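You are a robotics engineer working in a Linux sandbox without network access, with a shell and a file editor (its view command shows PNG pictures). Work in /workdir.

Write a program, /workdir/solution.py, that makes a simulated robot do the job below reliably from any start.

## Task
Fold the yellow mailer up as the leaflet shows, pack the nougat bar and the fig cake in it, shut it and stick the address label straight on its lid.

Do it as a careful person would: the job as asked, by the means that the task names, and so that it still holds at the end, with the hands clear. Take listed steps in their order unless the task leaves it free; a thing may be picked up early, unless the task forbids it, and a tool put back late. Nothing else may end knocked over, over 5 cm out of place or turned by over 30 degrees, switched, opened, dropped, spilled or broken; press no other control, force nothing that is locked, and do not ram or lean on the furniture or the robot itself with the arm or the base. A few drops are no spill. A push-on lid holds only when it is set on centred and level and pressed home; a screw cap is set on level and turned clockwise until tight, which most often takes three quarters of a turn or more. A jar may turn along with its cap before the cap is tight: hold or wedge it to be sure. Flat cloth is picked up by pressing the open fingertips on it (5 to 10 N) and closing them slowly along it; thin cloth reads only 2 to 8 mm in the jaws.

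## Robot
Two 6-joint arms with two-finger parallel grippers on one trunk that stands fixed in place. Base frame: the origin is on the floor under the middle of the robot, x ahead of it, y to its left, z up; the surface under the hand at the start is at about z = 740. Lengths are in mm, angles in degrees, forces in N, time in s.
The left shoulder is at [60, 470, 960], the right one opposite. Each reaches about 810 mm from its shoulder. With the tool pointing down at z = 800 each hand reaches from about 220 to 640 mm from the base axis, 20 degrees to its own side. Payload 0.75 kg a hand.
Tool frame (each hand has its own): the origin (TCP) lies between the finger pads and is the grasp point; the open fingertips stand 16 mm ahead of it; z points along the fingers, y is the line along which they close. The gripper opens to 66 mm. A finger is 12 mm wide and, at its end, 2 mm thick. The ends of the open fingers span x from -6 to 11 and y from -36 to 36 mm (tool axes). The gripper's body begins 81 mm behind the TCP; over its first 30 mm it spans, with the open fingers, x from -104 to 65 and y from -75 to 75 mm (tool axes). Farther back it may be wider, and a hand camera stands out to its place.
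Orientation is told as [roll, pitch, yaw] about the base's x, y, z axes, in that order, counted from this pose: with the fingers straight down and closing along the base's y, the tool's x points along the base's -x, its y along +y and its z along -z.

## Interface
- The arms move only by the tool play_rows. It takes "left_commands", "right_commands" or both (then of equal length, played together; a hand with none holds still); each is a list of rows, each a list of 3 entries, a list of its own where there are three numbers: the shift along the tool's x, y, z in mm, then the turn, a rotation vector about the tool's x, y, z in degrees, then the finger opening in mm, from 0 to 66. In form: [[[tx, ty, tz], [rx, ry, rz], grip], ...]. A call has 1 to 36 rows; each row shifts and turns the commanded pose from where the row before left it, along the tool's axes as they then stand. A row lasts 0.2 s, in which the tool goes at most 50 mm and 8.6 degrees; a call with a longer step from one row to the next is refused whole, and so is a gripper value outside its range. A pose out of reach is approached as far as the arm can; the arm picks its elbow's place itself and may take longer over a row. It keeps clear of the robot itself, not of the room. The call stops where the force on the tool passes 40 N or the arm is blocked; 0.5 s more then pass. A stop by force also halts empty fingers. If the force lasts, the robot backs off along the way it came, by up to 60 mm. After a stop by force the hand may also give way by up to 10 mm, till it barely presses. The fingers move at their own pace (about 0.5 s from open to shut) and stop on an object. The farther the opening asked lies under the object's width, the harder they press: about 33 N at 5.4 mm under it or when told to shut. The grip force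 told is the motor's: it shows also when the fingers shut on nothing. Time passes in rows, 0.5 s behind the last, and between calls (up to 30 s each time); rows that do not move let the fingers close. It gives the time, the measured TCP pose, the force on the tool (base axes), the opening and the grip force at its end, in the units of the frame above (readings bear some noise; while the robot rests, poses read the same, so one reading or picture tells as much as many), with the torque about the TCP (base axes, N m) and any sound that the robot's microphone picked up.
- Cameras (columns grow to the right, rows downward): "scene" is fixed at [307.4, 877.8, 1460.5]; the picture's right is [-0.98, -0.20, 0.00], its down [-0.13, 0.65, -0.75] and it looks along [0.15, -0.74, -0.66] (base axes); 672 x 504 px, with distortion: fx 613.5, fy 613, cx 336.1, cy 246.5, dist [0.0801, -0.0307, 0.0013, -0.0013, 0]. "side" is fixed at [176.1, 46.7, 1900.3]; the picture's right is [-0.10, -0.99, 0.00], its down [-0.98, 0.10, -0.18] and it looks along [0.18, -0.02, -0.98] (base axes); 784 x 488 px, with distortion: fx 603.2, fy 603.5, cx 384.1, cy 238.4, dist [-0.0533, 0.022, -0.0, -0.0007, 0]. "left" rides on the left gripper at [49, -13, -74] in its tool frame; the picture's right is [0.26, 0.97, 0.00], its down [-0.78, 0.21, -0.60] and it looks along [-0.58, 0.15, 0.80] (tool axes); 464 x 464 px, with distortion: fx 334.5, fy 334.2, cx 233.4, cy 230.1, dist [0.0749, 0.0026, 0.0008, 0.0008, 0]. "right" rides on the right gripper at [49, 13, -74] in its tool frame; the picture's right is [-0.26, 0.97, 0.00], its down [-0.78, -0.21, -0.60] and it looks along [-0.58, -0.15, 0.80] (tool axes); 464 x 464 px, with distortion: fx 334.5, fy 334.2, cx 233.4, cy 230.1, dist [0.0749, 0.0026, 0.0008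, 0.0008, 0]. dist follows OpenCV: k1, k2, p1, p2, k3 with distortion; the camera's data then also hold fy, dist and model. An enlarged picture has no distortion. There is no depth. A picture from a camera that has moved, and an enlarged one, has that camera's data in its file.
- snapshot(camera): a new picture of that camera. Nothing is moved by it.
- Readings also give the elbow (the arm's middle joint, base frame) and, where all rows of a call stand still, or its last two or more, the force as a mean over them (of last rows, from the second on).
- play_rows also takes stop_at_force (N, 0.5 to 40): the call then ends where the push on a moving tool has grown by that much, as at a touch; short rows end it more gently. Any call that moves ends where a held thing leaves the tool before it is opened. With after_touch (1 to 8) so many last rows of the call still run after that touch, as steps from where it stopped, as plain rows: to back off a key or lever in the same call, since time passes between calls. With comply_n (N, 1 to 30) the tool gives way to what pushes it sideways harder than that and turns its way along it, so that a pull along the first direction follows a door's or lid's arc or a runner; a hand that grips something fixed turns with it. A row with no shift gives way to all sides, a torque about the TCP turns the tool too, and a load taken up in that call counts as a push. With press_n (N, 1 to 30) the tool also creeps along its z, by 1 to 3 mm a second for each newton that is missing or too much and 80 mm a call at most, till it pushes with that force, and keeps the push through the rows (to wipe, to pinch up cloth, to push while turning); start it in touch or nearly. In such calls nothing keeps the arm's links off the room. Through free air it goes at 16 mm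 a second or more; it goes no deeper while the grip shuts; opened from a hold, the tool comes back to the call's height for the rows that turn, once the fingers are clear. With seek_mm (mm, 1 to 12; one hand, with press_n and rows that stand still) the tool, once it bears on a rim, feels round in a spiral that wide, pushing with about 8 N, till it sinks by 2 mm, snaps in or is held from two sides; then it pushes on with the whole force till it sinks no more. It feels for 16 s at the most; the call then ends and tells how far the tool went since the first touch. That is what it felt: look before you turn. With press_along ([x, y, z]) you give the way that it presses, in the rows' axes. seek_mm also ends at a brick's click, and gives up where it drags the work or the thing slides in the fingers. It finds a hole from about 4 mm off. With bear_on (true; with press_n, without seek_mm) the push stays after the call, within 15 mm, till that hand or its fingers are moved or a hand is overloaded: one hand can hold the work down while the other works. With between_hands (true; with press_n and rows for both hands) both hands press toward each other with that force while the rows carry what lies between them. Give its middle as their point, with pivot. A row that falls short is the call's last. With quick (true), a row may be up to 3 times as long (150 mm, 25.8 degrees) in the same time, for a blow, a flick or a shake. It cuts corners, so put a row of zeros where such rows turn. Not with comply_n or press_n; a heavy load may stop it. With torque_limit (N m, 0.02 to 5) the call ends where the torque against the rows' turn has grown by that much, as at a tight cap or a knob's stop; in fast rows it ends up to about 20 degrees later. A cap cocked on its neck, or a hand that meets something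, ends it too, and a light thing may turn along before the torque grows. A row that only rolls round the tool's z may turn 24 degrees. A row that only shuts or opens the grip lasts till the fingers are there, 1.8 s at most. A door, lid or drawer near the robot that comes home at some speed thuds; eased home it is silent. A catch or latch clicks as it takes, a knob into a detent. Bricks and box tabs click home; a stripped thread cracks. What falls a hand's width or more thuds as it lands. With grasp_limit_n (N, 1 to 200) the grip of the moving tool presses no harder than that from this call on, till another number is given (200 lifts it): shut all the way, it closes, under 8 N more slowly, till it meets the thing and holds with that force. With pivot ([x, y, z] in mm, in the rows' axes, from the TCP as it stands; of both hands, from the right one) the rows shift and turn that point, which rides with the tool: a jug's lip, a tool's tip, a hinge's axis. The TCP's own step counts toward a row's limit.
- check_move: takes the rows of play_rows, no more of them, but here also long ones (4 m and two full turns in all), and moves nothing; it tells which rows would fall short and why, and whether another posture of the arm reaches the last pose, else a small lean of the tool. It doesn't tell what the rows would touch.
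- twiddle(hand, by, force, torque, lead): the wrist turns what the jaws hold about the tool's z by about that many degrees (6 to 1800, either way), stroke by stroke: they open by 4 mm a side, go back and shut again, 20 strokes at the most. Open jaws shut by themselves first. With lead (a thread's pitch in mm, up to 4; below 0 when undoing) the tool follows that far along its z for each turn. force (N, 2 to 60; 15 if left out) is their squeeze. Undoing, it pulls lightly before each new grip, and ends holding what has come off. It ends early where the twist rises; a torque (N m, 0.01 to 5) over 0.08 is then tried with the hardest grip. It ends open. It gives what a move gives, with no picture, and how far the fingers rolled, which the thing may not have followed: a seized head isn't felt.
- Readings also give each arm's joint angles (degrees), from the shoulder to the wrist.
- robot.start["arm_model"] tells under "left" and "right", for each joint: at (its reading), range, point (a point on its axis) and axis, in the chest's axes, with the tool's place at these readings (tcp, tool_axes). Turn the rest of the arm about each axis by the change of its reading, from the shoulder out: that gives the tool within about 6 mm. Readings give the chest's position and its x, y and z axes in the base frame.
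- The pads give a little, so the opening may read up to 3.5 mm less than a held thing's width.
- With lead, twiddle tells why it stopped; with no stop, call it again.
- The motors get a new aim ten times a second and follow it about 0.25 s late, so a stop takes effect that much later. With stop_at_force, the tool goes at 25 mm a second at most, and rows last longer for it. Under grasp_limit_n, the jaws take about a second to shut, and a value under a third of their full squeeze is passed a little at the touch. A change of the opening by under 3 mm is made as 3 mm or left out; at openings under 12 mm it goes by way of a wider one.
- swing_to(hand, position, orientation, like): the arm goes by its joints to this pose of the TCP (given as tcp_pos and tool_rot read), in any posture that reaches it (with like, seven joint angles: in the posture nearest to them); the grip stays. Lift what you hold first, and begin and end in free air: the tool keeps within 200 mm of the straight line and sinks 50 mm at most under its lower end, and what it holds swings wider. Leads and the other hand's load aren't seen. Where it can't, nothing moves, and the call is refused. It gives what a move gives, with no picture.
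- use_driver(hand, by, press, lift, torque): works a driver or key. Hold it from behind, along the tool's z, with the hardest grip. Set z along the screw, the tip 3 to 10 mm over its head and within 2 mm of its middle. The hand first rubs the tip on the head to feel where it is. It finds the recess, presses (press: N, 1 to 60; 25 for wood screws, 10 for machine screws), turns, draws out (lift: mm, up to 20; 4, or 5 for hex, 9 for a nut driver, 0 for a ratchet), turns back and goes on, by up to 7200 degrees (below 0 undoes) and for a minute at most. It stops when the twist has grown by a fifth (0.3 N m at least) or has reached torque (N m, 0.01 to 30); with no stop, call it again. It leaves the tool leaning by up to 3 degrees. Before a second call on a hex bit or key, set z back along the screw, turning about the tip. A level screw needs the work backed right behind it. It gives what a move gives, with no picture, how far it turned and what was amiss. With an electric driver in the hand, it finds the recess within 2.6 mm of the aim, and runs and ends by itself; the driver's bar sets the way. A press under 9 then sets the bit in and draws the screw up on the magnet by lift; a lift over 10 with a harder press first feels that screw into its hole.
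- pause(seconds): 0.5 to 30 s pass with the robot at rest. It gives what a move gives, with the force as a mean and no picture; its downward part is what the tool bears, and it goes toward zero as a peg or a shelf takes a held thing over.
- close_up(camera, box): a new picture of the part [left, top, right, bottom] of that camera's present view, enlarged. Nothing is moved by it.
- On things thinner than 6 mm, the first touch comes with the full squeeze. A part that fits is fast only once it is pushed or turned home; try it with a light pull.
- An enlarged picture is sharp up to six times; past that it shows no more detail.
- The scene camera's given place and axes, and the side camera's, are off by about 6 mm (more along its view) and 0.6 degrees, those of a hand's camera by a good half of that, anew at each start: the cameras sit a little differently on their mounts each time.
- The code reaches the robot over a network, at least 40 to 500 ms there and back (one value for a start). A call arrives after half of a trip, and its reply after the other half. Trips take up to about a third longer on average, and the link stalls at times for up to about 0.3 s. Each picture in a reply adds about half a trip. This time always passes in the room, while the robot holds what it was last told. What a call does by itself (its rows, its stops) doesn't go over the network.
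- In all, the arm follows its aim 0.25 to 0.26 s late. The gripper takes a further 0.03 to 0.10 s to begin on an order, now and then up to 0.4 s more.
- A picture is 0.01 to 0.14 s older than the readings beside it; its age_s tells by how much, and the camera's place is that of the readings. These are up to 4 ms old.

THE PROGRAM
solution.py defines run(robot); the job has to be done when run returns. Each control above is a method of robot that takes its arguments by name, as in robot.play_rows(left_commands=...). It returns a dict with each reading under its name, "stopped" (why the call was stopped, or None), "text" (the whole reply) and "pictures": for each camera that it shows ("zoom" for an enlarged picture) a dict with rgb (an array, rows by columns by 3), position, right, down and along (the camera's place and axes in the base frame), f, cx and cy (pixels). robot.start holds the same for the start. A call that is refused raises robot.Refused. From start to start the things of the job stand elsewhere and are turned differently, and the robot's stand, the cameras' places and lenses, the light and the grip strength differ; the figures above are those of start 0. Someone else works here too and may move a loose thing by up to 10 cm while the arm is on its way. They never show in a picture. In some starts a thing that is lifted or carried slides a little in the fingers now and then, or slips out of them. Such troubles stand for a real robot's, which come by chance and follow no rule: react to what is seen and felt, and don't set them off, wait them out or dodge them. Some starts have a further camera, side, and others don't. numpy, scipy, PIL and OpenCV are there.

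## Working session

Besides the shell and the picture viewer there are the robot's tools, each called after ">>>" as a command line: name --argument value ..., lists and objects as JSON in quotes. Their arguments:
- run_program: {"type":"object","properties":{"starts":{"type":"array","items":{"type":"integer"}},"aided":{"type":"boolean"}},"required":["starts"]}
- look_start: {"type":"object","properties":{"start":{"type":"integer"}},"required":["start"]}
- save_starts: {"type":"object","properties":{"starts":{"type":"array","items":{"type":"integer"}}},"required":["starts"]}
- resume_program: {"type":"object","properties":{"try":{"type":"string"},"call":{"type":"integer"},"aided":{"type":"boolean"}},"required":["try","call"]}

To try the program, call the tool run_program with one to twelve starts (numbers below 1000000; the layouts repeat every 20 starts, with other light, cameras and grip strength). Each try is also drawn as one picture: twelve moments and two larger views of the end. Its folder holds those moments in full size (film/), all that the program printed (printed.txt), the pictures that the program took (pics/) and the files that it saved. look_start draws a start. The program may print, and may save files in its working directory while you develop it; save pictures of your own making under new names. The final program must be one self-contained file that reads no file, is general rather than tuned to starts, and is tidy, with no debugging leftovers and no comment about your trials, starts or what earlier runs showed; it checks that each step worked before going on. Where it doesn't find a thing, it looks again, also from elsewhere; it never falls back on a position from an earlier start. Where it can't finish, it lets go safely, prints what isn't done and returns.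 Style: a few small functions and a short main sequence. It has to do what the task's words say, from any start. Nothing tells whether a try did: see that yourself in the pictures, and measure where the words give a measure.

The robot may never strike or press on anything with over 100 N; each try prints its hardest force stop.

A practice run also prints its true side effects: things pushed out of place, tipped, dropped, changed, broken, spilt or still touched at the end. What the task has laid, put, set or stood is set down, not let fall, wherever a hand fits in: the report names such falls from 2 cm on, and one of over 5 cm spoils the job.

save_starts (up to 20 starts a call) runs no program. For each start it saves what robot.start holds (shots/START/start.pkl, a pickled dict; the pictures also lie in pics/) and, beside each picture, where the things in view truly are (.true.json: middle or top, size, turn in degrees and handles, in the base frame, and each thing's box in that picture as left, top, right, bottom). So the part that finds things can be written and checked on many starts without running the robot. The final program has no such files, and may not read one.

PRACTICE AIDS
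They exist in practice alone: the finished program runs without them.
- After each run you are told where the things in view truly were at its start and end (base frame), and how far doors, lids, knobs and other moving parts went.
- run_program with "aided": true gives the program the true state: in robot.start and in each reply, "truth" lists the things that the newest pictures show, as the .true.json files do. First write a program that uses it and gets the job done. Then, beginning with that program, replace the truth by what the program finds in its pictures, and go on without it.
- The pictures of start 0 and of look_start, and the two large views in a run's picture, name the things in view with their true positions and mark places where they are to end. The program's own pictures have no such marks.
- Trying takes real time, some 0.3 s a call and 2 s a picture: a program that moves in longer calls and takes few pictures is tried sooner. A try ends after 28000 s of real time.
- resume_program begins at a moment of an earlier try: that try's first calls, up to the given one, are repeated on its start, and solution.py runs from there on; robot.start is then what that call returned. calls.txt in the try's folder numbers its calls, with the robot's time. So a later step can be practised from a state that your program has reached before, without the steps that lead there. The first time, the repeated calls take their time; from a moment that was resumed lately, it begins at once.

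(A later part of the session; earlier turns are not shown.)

```bash
cd /workdir && ls && wc -l src/*.py
```

```text
__pycache__
build.sh
dev
dev2
exp
exp2
fakes.sh
last.sh
mk.sh
n.sh
notes.txt
pics
replay.sh
runs
shots
solution.py
src
src_078
start0
tmp
  104 src/a_geometry.py
   62 src/b_mailer.py
  154 src/c_vision.py
   64 src/d_rig.py
  149 src/e_arms.py
  129 src/f_bench.py
   70 src/g_place.py
   48 src/h_hold.py
   57 src/i_walls.py
   90 src/j_sides.py
   59 src/k_lid.py
   73 src/l_goods.py
   38 src/m_label.py
   46 src/y_recover.py
   16 src/z_main.py
 1159 total
```

```bash
cd /workdir && cat src/a_geometry.py src/b_mailer.py src/e_arms.py
```

```text
"""Folds the yellow mailer, packs the nougat bar and the fig cake, shuts it and sticks the label on.

Lengths are in mm, angles in degrees, forces in N. Poses are 4 x 4 matrices in the base frame.
The mailer's frame lies under the middle of its base: x along its length, y toward the lid, z up.
"""
from contextlib import suppress
from typing import NamedTuple
import cv2
import numpy as np
from scipy import ndimage
from scipy.spatial.transform import Rotation
TABLE=740.
HANDS=('left','right')
SIDE={'left':1,'right':-1}
EX,EY,EZ=np.eye(3)
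class Trouble(Exception):
    """A step did not work."""
def unit(v): return np.asarray(v,float)/(np.linalg.norm(v,axis=-1,keepdims=True)+1e-12)
def rot(vector): return Rotation.from_rotvec(np.array(vector,float),degrees=True).as_matrix()
def rotvec(R): return Rotation.from_matrix(R).as_rotvec(degrees=True)
def cos_sin(angle): return np.cos(np.radians(angle)),np.sin(np.radians(angle))
def Rx(angle):
    c,s=cos_sin(angle); return np.array([[1,0,0],[0,c,-s],[0,s,c]])
def Ry(angle):
    c,s=cos_sin(angle); return np.array([[c,0,s],[0,1,0],[-s,0,c]])
def Rz(angle):
    c,s=cos_sin(angle); return np.array([[c,-s,0],[s,c,0],[0,0,1]])
def pose(position,R):
    M=np.eye(4); M[:3,:3]=R; M[:3,3]=position; return M
def inv(M): return pose(-M[:3,:3].T@M[:3,3],M[:3,:3].T)
def shift(*offset): return pose(offset,np.eye(3))
def about(point,R): return pose(np.array(point,float)-R@point,R)
def apply(M,points): return np.asarray(points,float)@M[:3,:3].T+M[:3,3]
def on_table(x,y,yaw): return pose([x,y,TABLE],Rz(yaw))
def yaw_of(M): return np.degrees(np.arctan2(M[1,0],M[0,0]))
def wrap(angle,period=360): return (angle+period/2)%period-period/2
def axes(z,y=None,x=None):
    """Orientation with this z axis, and its y or x axis as near to the given one as can be."""
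    z=unit(z); x=unit(np.cross(np.cross(z,x) if y is None else y,z))
    return np.array([x,np.cross(z,x),z]).T
def nudge(M,change,centre=None):
    """Shifts a pose by the first three numbers and turns it about a centre by the last three."""
    return shift(*change[:3])@about(M[:3,3] if centre is None else centre,rot(change[3:6]))@M
def change_between(A,B,centre):
    E=A@inv(B); return np.r_[apply(E,centre)-centre,rotvec(E[:3,:3])]
def blend(A,B,t): return pose(A[:3,3]+(B[:3,3]-A[:3,3])*t,A[:3,:3]@rot(rotvec(A[:3,:3].T@B[:3,:3])*t))
def apart(A,B):
    """Distance and angle between two poses."""
    return np.array([np.linalg.norm(A[:3,3]-B[:3,3]),np.linalg.norm(rotvec(A[:3,:3].T@B[:3,:3]))])
def between(keys,steps):
    """Points along the polygon through the keys, no farther apart than the steps."""
    keys=np.array(keys,float); points=[]
    for a,b in zip(keys,keys[1:]):
        n=max(1,int(np.max(np.abs(b-a)/steps)+.99)); points+=[a+(b-a)*j/n for j in range(1,n+1)]
    return points
def corners(xs,ys,zs): return np.array([[x,y,z] for x in xs for y in ys for z in zs],float)
JOINT_LOW=np.array([-175,-104,2,-175,-105,-175.])
JOINT_HIGH=np.array([175,70,178,175,126,175.])
UPPER_ARM=np.array([60,0,300.])
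FOREARM,WRIST=300.,199.7
TIP=np.array([2.5,0,14.5])
def shoulder(hand): return np.array([60,SIDE[hand]*470,960.])
def links(hand,q):
    """The tool's pose, and a point on each joint's axis with that axis."""
    side=SIDE[hand]; waist=Rz(-side*q[0]); upper=waist@Ry(q[1]); fore=upper@Ry(q[2]); rolled=fore@Rz(-side*q[3])
    tool=rolled@Ry(q[4])@Rz(-side*q[5]); base=shoulder(hand); elbow=base+upper@UPPER_ARM; wrist=elbow+fore[:,2]*FOREARM
    directions=[-side*EZ,waist[:,1],waist[:,1],-side*fore[:,2],rolled[:,1],-side*tool[:,2]]
    return pose(wrist+tool[:,2]*WRIST,tool),np.array([base,base,elbow,wrist,wrist,wrist]),np.array(directions)
def forward(hand,q): return links(hand,q)[0]
def jacobian(hand,q):
    tool,points,directions=links(hand,q); return np.r_[np.cross(directions,tool[:3,3]-points).T,directions.T]
def inverse(hand,M,near=None):
    """Joint angles for a tool pose, with the wrist as near to the given angles as can be; None out of reach."""
    side=SIDE[hand]; w=M[:3,3]-M[:3,2]*WRIST-shoulder(hand); upper=np.linalg.norm(UPPER_ARM)
    cosine=(w@w-upper**2-FOREARM**2)/(2*upper*FOREARM)
    if abs(cosine)>1: return None
    bend=np.arccos(cosine); offset=np.arctan2(UPPER_ARM[0],UPPER_ARM[2])
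    rise=np.arctan2(np.hypot(w[0],w[1]),w[2])-np.arctan2(FOREARM*np.sin(bend),upper+FOREARM*cosine)
    arm=np.degrees([-side*np.arctan2(w[1],w[0]),rise-offset,bend+offset]); G=(Rz(-side*arm[0])@Ry(arm[1]+arm[2])).T@M[:3,:3]
    wrist=np.degrees([-side*np.arctan2(G[1,2],G[0,2]),np.arccos(np.clip(G[2,2],-1,1)),-side*np.arctan2(G[2,1],-G[2,0])])
    if near is not None:
        options=[near[3:]+wrap(v-near[3:]) for v in (wrist,wrist*[1,-1,1]+[180,0,180])]
        wrist=min(options,key=lambda v:np.abs(v-near[3:]).sum())
    return np.r_[arm,wrist]
def within_limits(q,margin=0): return q is not None and (q>JOINT_LOW+margin).all() and (q<JOINT_HIGH-margin).all()
def hand_shape(width):
    """Convex pieces of a gripper in its tool frame; the first six are the fingers."""
    sections=[corners(xs,(width/2,width/2+thick),[z]) for z,xs,thick in ((15,(-3,8),2),(-10,(-13,14),12),(-38,(-24,21),24),(-55,(-28,29),26))]
    fingers=[np.r_[a,b]*[1,side,1] for a,b in zip(sections,sections[1:]) for side in (1,-1)]
    bracket=np.array([(x,y,z) for x,z in ((-40,-117),(-105,-97),(-115,-120),(-72,-139),(-40,-135)) for y in (-22,22)])
    return fingers+[corners((-21,21),(-width/2-28,width/2+28),(-55,-78)),corners((-28,22),(-76,76),(-77,-100)),
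        corners((22,64),(-23,23),(-73,-95)),corners((-40,30),(-30,30),(-87,-230)),bracket]
def tip(point,R,beside=0):
    """Tool pose with the middle between the fingertips, or a point beside it, at the given point."""
    return pose(np.array(point,float)-R@(TIP+[0,beside,0]),R)
def standing(point,R):
    """Tool pose with the lowest corner of the shut fingertips at the height of a point."""
    return tip(point-(corners((-5.5,5.5),(-2,2),[1])@R[2]).min()*EZ,R)
def finger(point,R,width,toward):
    """Tool pose with the tip of the finger that lies toward a direction at the given point."""
    return tip(point,R,width/2*np.sign(R[:,1]@toward))
def lean(tilt,azimuth,roll=0):
    """Fingers pointing down and leaning by tilt toward an azimuth; at roll 0 they close in the leaning plane."""
    return Rz(azimuth)@Ry(-tilt)@axes(-EZ,y=EX)@Rz(roll)
CARD=2.8
def mirrored(outline): return [(-x,y) for x,y in outline[::-1]]
def cutting_pattern():
    """For each panel: its parent, a point on their crease, the crease's axis and the outline in the flat blank."""
    middle={'base':(None,None,None,[(98.2,-59),(98.2,59)]),
        'front':('base',(0,-59),(-1,0),[(0,-108.5),(5,-109.8),(8.7,-113.5),(10,-118.5),(95,-118.5),(95,-59)]),
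        'back':('base',(0,59),(1,0),[(95,59),(95,118)]),
        'lid':('back',(0,118),(1,0),[(87,118),(87,232.5)]),
        'tuck':('lid',(0,232.5),(1,0),[(82.3,232.5),(82.3,264.5),(80.8,272.2),(76.4,278.6),(70,283),(62.3,284.5)])}
    ear=[(95,62),(145.7,62),(149.7,66),(149.7,99.5),(124,113.7),(95,115.5)]
    ends={'outer':('base',[(98.2,-60.4),(157.2,-60.4),(157.2,60.4),(98.2,60.4)]),
        'top':('outer',[(157.2,-56.2),(164,-56.2),(164,56.2),(157.2,56.2)]),
        'inner':('top',[(164,-56.2),(220.6,-53),(220.6,53),(164,56.2)]),
        'back ear':('back',ear),'front ear':('front',[(x,-y) for x,y in ear[::-1]]),
        'wing':('lid',[(87,119.5),(95,121.5),(104,126.5),(113,134.5),(123,147),(136.5,167.5),(136.5,207),(87,225)])}
    panels={name:(*crease,half+mirrored(half)) for name,(*crease,half) in middle.items()}
    for end in HANDS:
        for name,(parent,outline) in ends.items():
            parent=parent if parent in middle else f'{end} {parent}'; sign=-SIDE[end]
            panels[f'{end} {name}']=(parent,(sign*outline[0][0],0),(0,-sign),outline if sign>0 else mirrored(outline))
    return panels
PANELS=cutting_pattern()
NAMES=list(PANELS)
def panel_poses(angles):
    """Where each panel's part of the flat blank has got to, in the mailer's frame."""
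    poses={'base':np.eye(4)}
    for name in NAMES[1:]:
        parent,point,axis,_=PANELS[name]; turn=(Rx if axis[0] else Ry)(sum(axis)*angles[name])
        poses[name]=poses[parent]@about([*point,CARD/2],turn)
    return poses
def lineage(name): return [name]+lineage(PANELS[name][0]) if name else []
HANGS_ON=np.array([[other in lineage(name) for other in NAMES[1:]] for name in NAMES])
def draw_sheet():
    sheet=np.full((1280,1280),-1,np.int16)
    for i,name in enumerate(NAMES): cv2.fillPoly(sheet,[np.round(np.array(PANELS[name][3])*2+640).astype(np.int32)],i)
    return sheet
SHEET=draw_sheet()
def panel_at(points):
    """Number of the panel at each point of the flat blank, -1 beside it."""
    cell=np.clip(points[...,:2]*2+640.5,0,1279).astype(int); return SHEET[cell[...,1],cell[...,0]]
def outline_marks(step=5):
    """Points along all outlines: their panel, place, outward direction, and the panel beyond them (-1 at a cut edge)."""
    marks=[]
    for i,name in enumerate(NAMES):
        outline=np.c_[PANELS[name][3],np.full(len(PANELS[name][3]),CARD/2)]
        for a,b in zip(outline,np.roll(outline,-1,0)):
            n=int(np.linalg.norm(b-a)/step); marks+=[(i,a+(b-a)*(j+.5)/n,np.cross(unit(b-a),EZ)) for j in range(n)]
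    panel,place,outward=map(np.array,zip(*marks)); return panel,place,outward,panel_at(place+outward*.9)
MARK_PANEL,MARK_PLACE,MARK_OUT,MARK_BEYOND=outline_marks()
FACE_PLACE=corners(np.arange(-217,220,14),np.arange(-112,285,14),[CARD/2])
FACE_PLACE=FACE_PLACE[panel_at(FACE_PLACE)>=0]
class Mailer:
    """What is believed of the mailer: its pose, the angle of each crease and how doubtful that is."""
    def __init__(self,where,angles=None):
        self.pose=where; self.angles=dict(angles or dict.fromkeys(NAMES[1:],0.)); self.doubt=dict.fromkeys(NAMES[1:],.5)
    def bend(self,name,angle,doubt=10.):
        self.angles[name]=float(angle); self.doubt[name]=doubt
    def frames(self): return self.pose@np.array(list(panel_poses(self.angles).values()))
    def points(self):
        """Points spread over all its panels."""
        frames=self.frames()[panel_at(FACE_PLACE)]
        return np.einsum('nij,nj->ni',frames[:,:3,:3],FACE_PLACE)+frames[:,:3,3]
STIFFNESS=np.array([2.8,3.6,6.5,1.,2.2,.25])
LAG_RISING=np.array([.2,.85,.4,.3,.35,.3])
LAG_FALLING=np.array([-.2,-1.45,-.55,-.3,-.45,-.3])
ROW_LIMIT=np.array([49,8.5])
NO_FORCE=np.zeros(3)
SIGHT=unit([0,-.25,1])
PLATE=np.array([[-200,-700,815],[172,700,845]])
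HAND_POINTS=np.unique(np.concatenate([(piece[:,None]*t+piece*(1-t)).reshape(-1,3) for piece in hand_shape(50) for t in (.25,.5)]).round(),axis=0)
class Aim(NamedTuple):
    """A tool pose, the opening of the fingers (None leaves it) and the force that the tool is to exert there."""
    pose:np.ndarray
    grip:float=None
    force:np.ndarray=NO_FORCE
def rows_between(A,B,grip,count):
    steps=[inv(blend(A,B,i/count))@blend(A,B,(i+1)/count) for i in range(count)]
    return [[step[:3,3].tolist(),rotvec(step[:3,:3]).tolist(),float(np.clip(grip,0,66))] for step in steps]
def box_gap(points,low,high): return np.linalg.norm(np.maximum(np.maximum(low-points,points-high),0),axis=-1).min()
def rod_gap(points,a,b): return np.linalg.norm(points-a-np.outer(np.clip((points-a)@(b-a)/((b-a)@(b-a)),0,1),b-a),axis=1).min()
class Arm:
    """One soft arm. Its motors are led by what friction and the wanted force will take."""
    def __init__(self,bench,hand):
        self.bench=bench; self.hand=hand; self.grip=self.width(); self.hold=self.picked_at=None; self.way=np.zeros(6); self.forget_aim()
    def forget_aim(self):
        self.q=self.sprung=self.sent=self.joints(); self.force=NO_FORCE; self.bias=np.zeros(6)
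    def joints(self): return told_joints(self.bench.reading,self.hand)
    def width(self): return self.bench.reading[self.hand+'_width']
    def squeeze(self): return self.bench.reading[self.hand+'_gripper_force']
    def at(self): return self.bench.rig.tool(self.hand,self.joints())
    def aim(self): return self.bench.rig.tool(self.hand,self.q)
    def solve(self,M,near=None):
        q=self.bench.rig.joints(self.hand,M,near)
        if not within_limits(q): raise Trouble(f'the {self.hand} hand cannot reach {M[:3,3].round()}')
        return q
    def reaches(self,M):
        q=self.bench.rig.joints(self.hand,M); return within_limits(q,4) and q[2]>28 and q[4]>15 and self.plate_gap(q)>8
    def plate_gap(self,q): return box_gap(apply(forward(self.hand,q),HAND_POINTS),*PLATE)
    def lead(self,q,force):
        """What to tell the motors so that the joints get to q and the tool exerts a force."""
        sprung=q+jacobian(self.hand,q)[:3].T@force/1000/STIFFNESS
        self.way=np.clip(self.way+(sprung-self.sprung)/.25,-1,1); self.q,self.sprung,self.force=q,sprung,force
        return sprung+self.bias+(LAG_RISING*(1+self.way)+LAG_FALLING*(1-self.way))/2
    def go(self,*aims,**options): self.bench.go({self:list(aims)},**options)
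    def set_grip(self,width,rows=4,**options): self.bench.send({self:[(self.sent,width)]*rows},**options)
    def unload(self): self.go(Aim(self.aim()))
    def back_off(self,distance): self.go(Aim(self.aim()@shift(0,0,-distance)))
    def rise(self,height): self.go(Aim(shift(0,0,height)@self.aim()))
    def trim(self): self.bias=self.bias+(self.q-self.joints())/2
    def settle(self,tries=3):
        """Works off what is left between the tool and its aim."""
        for _ in range(tries):
            if apart(self.at(),self.aim())[0]<1.2: return
            error=self.q-self.joints(); turning=(np.abs(error)>.12)&(error*self.way<=0)
            self.way=np.where(turning,np.sign(error),self.way)
            self.bench.send({self:[(np.where(turning,self.q+.8*np.where(error>0,LAG_RISING,LAG_FALLING),self.sent+error),self.grip)]})
    def body(self,q,width):
        """Convex pieces of the gripper and the arm in the base frame."""
        tool=self.bench.rig.tool(self.hand,q); joints=links(self.hand,q)[1]; cube=corners(*[(-23,23)]*3)
        return [apply(tool,piece) for piece in hand_shape(width)]+[np.r_[joints[i]+cube,joints[i+1]+cube] for i in (1,2)]
    def gap(self,q,width,obstacles,floor=TABLE):
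        """Least distance of the gripper and the forearm from some points, the table and the robot's own plate."""
        tool=self.bench.rig.tool(self.hand,q); local=apply(inv(tool),obstacles); pieces=hand_shape(width)
        own=apply(tool,np.concatenate(pieces)); joints=links(self.hand,q)[1]
        gaps=[box_gap(local,piece.min(0),piece.max(0)) for piece in pieces]
        return min(*gaps,rod_gap(obstacles,joints[2],joints[3])-40,own[:,2].min()-floor,self.plate_gap(q))
    def route(self,M,width):
        """Joint angles along the shortest of a few detours to a pose that keeps clear of everything."""
        obstacles=self.bench.obstacles(self); goal=self.solve(M); rig=self.bench.rig; routes=[]
        raised=lambda A:[[]]+[[rig.joints(self.hand,shift(*offset)@A)] for offset in ((0,0,60),(0,0,150),(-50,60*SIDE[self.hand],110))]
        for leave in raised(self.aim()):
            for arrive in raised(M):
                for middle in ([],[self.solve(self.rest)]):
                    keys=[self.q,*leave,*middle,*arrive,goal]
                    if all(map(within_limits,keys[1:])): routes.append(between(keys,[3.5,3.5,4,7,7,8]))
        ends=self.gap(self.q,width,obstacles),self.gap(goal,width,obstacles); best=-np.inf,None
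        for path in sorted(routes,key=len):
            ramp=np.arange(len(path)); wanted=np.minimum(np.minimum(ends[0]+3*ramp,ends[1]+3*ramp[::-1])-2,25)
            margin=min(self.gap(q,width,obstacles)-least for q,least in zip(path,wanted))
            if margin>best[0]+2: best=margin,path
            if margin>=0: break
        note('   route',self.hand,len(best[1]),'margin %.0f'%best[0],np.round(ends),only=best[0]<0 or min(ends)<8)
        return best[1]
    def travel(self,aim,wait=0):
        """Goes to a pose through free air, in whatever way the joints need."""
        grip=self.grip if aim.grip is None else aim.grip
        self.bench.run({self:[(q,grip,NO_FORCE) for q in self.route(aim.pose,max(grip,self.grip))]},wait)
    def idle(self): return apart(self.aim(),self.rest)[0]<40
    def park(self):
        if not self.idle(): self.travel(Aim(self.rest))
    def mirrored(self,R):
        """For the right hand, the mirror image of an orientation meant for the left one."""
        flip=np.diag([1,SIDE[self.hand],1]); return flip@R@flip
    def view_pose(self,target,R,distance):
        """Free tool pose with the given orientation from which the camera looks at a target, or past it; else None."""
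        camera=pose([0,0,0],R)@self.bench.rig.mount[self.hand]; obstacles=self.bench.obstacles(self)
        position=np.clip(target-apply(camera,SIGHT*distance),[230,-600,830],[560,600,1100])
        for share in np.arange(0,.8,.1):
            M=pose(position+share*([340,200*SIDE[self.hand],900]-position),R)
            if self.reaches(M) and self.gap(self.solve(M),66,obstacles)>35: return M
    def view_poses(self,target,distance,tilt):
        """Free poses for looking at a target from several sides, the best aimed first."""
        outward=np.degrees(np.arctan2(*(target-shoulder(self.hand))[1::-1])); mount=self.bench.rig.mount[self.hand]
        poses=[self.view_pose(target,lean(tilt,outward+turn,-90),distance) for turn in (0,50,-50,100,-100)]
        miss=lambda M:np.linalg.norm(apply(inv(M@mount),target)-distance*SIGHT)//30
        return sorted([M for M in poses if M is not None],key=miss)
class Arms:
    """Both arms, and the link to the robot."""
    def __init__(self,robot):
        self.robot=robot; self.reading=robot.start; self.rig=Rig(robot.start); self.heard=''
        self.arms={hand:Arm(self,hand) for hand in HANDS}
    def go(self,aims,step=25,turn=7,wait=0,**options):
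        """Moves arms together along straight lines through their aims."""
        aims={arm:[aim] if isinstance(aim,Aim) else aim for arm,aim in aims.items()}; paths={arm:[] for arm in aims}
        last={arm:(Aim(arm.aim(),arm.grip,arm.force),arm.q) for arm in aims}
        for i in range(max(map(len,aims.values()))):
            legs={arm:(*last[arm],way[min(i,len(way)-1)]) for arm,way in aims.items()}
            count=max(int(max(*apart(a.pose,b.pose)/[step,turn],np.linalg.norm(b.force-a.force)/6,1)+.99) for a,_,b in legs.values())
            for arm,(a,q,b) in legs.items():
                grip=a.grip if b.grip is None else b.grip
                for t in np.arange(1,count+1)/count:
                    q=arm.solve(blend(a.pose,b.pose,t),q); paths[arm].append((q,grip,a.force+(b.force-a.force)*t))
                last[arm]=Aim(b.pose,grip,b.force),q
        self.run(paths,wait,**options)
    def follow(self,aims_at,values,step=40,**options):
        """Moves arms through the aims that a function gives for each of some values."""
        aims=[aims_at(value) for value in values]
        self.go({arm:[entry[arm] for entry in aims] for arm in aims[0]},step,**options)
    def run(self,paths,wait=0,**options):
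        self.send({arm:[(arm.lead(q,force),grip) for q,grip,force in path+path[-1:]*wait] for arm,path in paths.items()},**options)
    def send(self,orders,**options):
        """Plays lists of motor angles and openings, in as few calls as fit."""
        done=0; length=max(map(len,orders.values()))
        while done<length:
            rows={arm:[] for arm in orders}; source=[]
            while done<length:
                legs={arm:(forward(arm.hand,arm.sent),forward(arm.hand,order[done][0])) for arm,order in orders.items()}
                count=max(int(max(apart(*leg)/ROW_LIMIT))+1 for leg in legs.values())
                if source and len(source)+count>36: break
                for arm,order in orders.items():
                    arm.sent,arm.grip=order[done]; rows[arm]+=rows_between(*legs[arm],arm.grip,count)
                source+=[done]*count; done+=1
            self.reading=self.robot.play_rows(**{arm.hand+'_commands':rows[arm] for arm in rows},**options)
            self.heard+=str(self.reading.get('heard','')); why=self.reading['stopped'] or ''
            if 'left the tool' in why:
                done=source[int(why.split('row ')[1].split()[0])-1]
                for arm in self.arms.values():
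                    orders.setdefault(arm,[(arm.sent,arm.grip)]*length); arm.sent=arm.joints()
            elif why or 'short' in self.reading['text']:
                for arm in self.arms.values(): arm.forget_aim()
                note('TEXT',[x for x in self.reading['text'].split('\n') if 'short' in x]); raise Trouble(why or 'an arm fell short of its aim')
```

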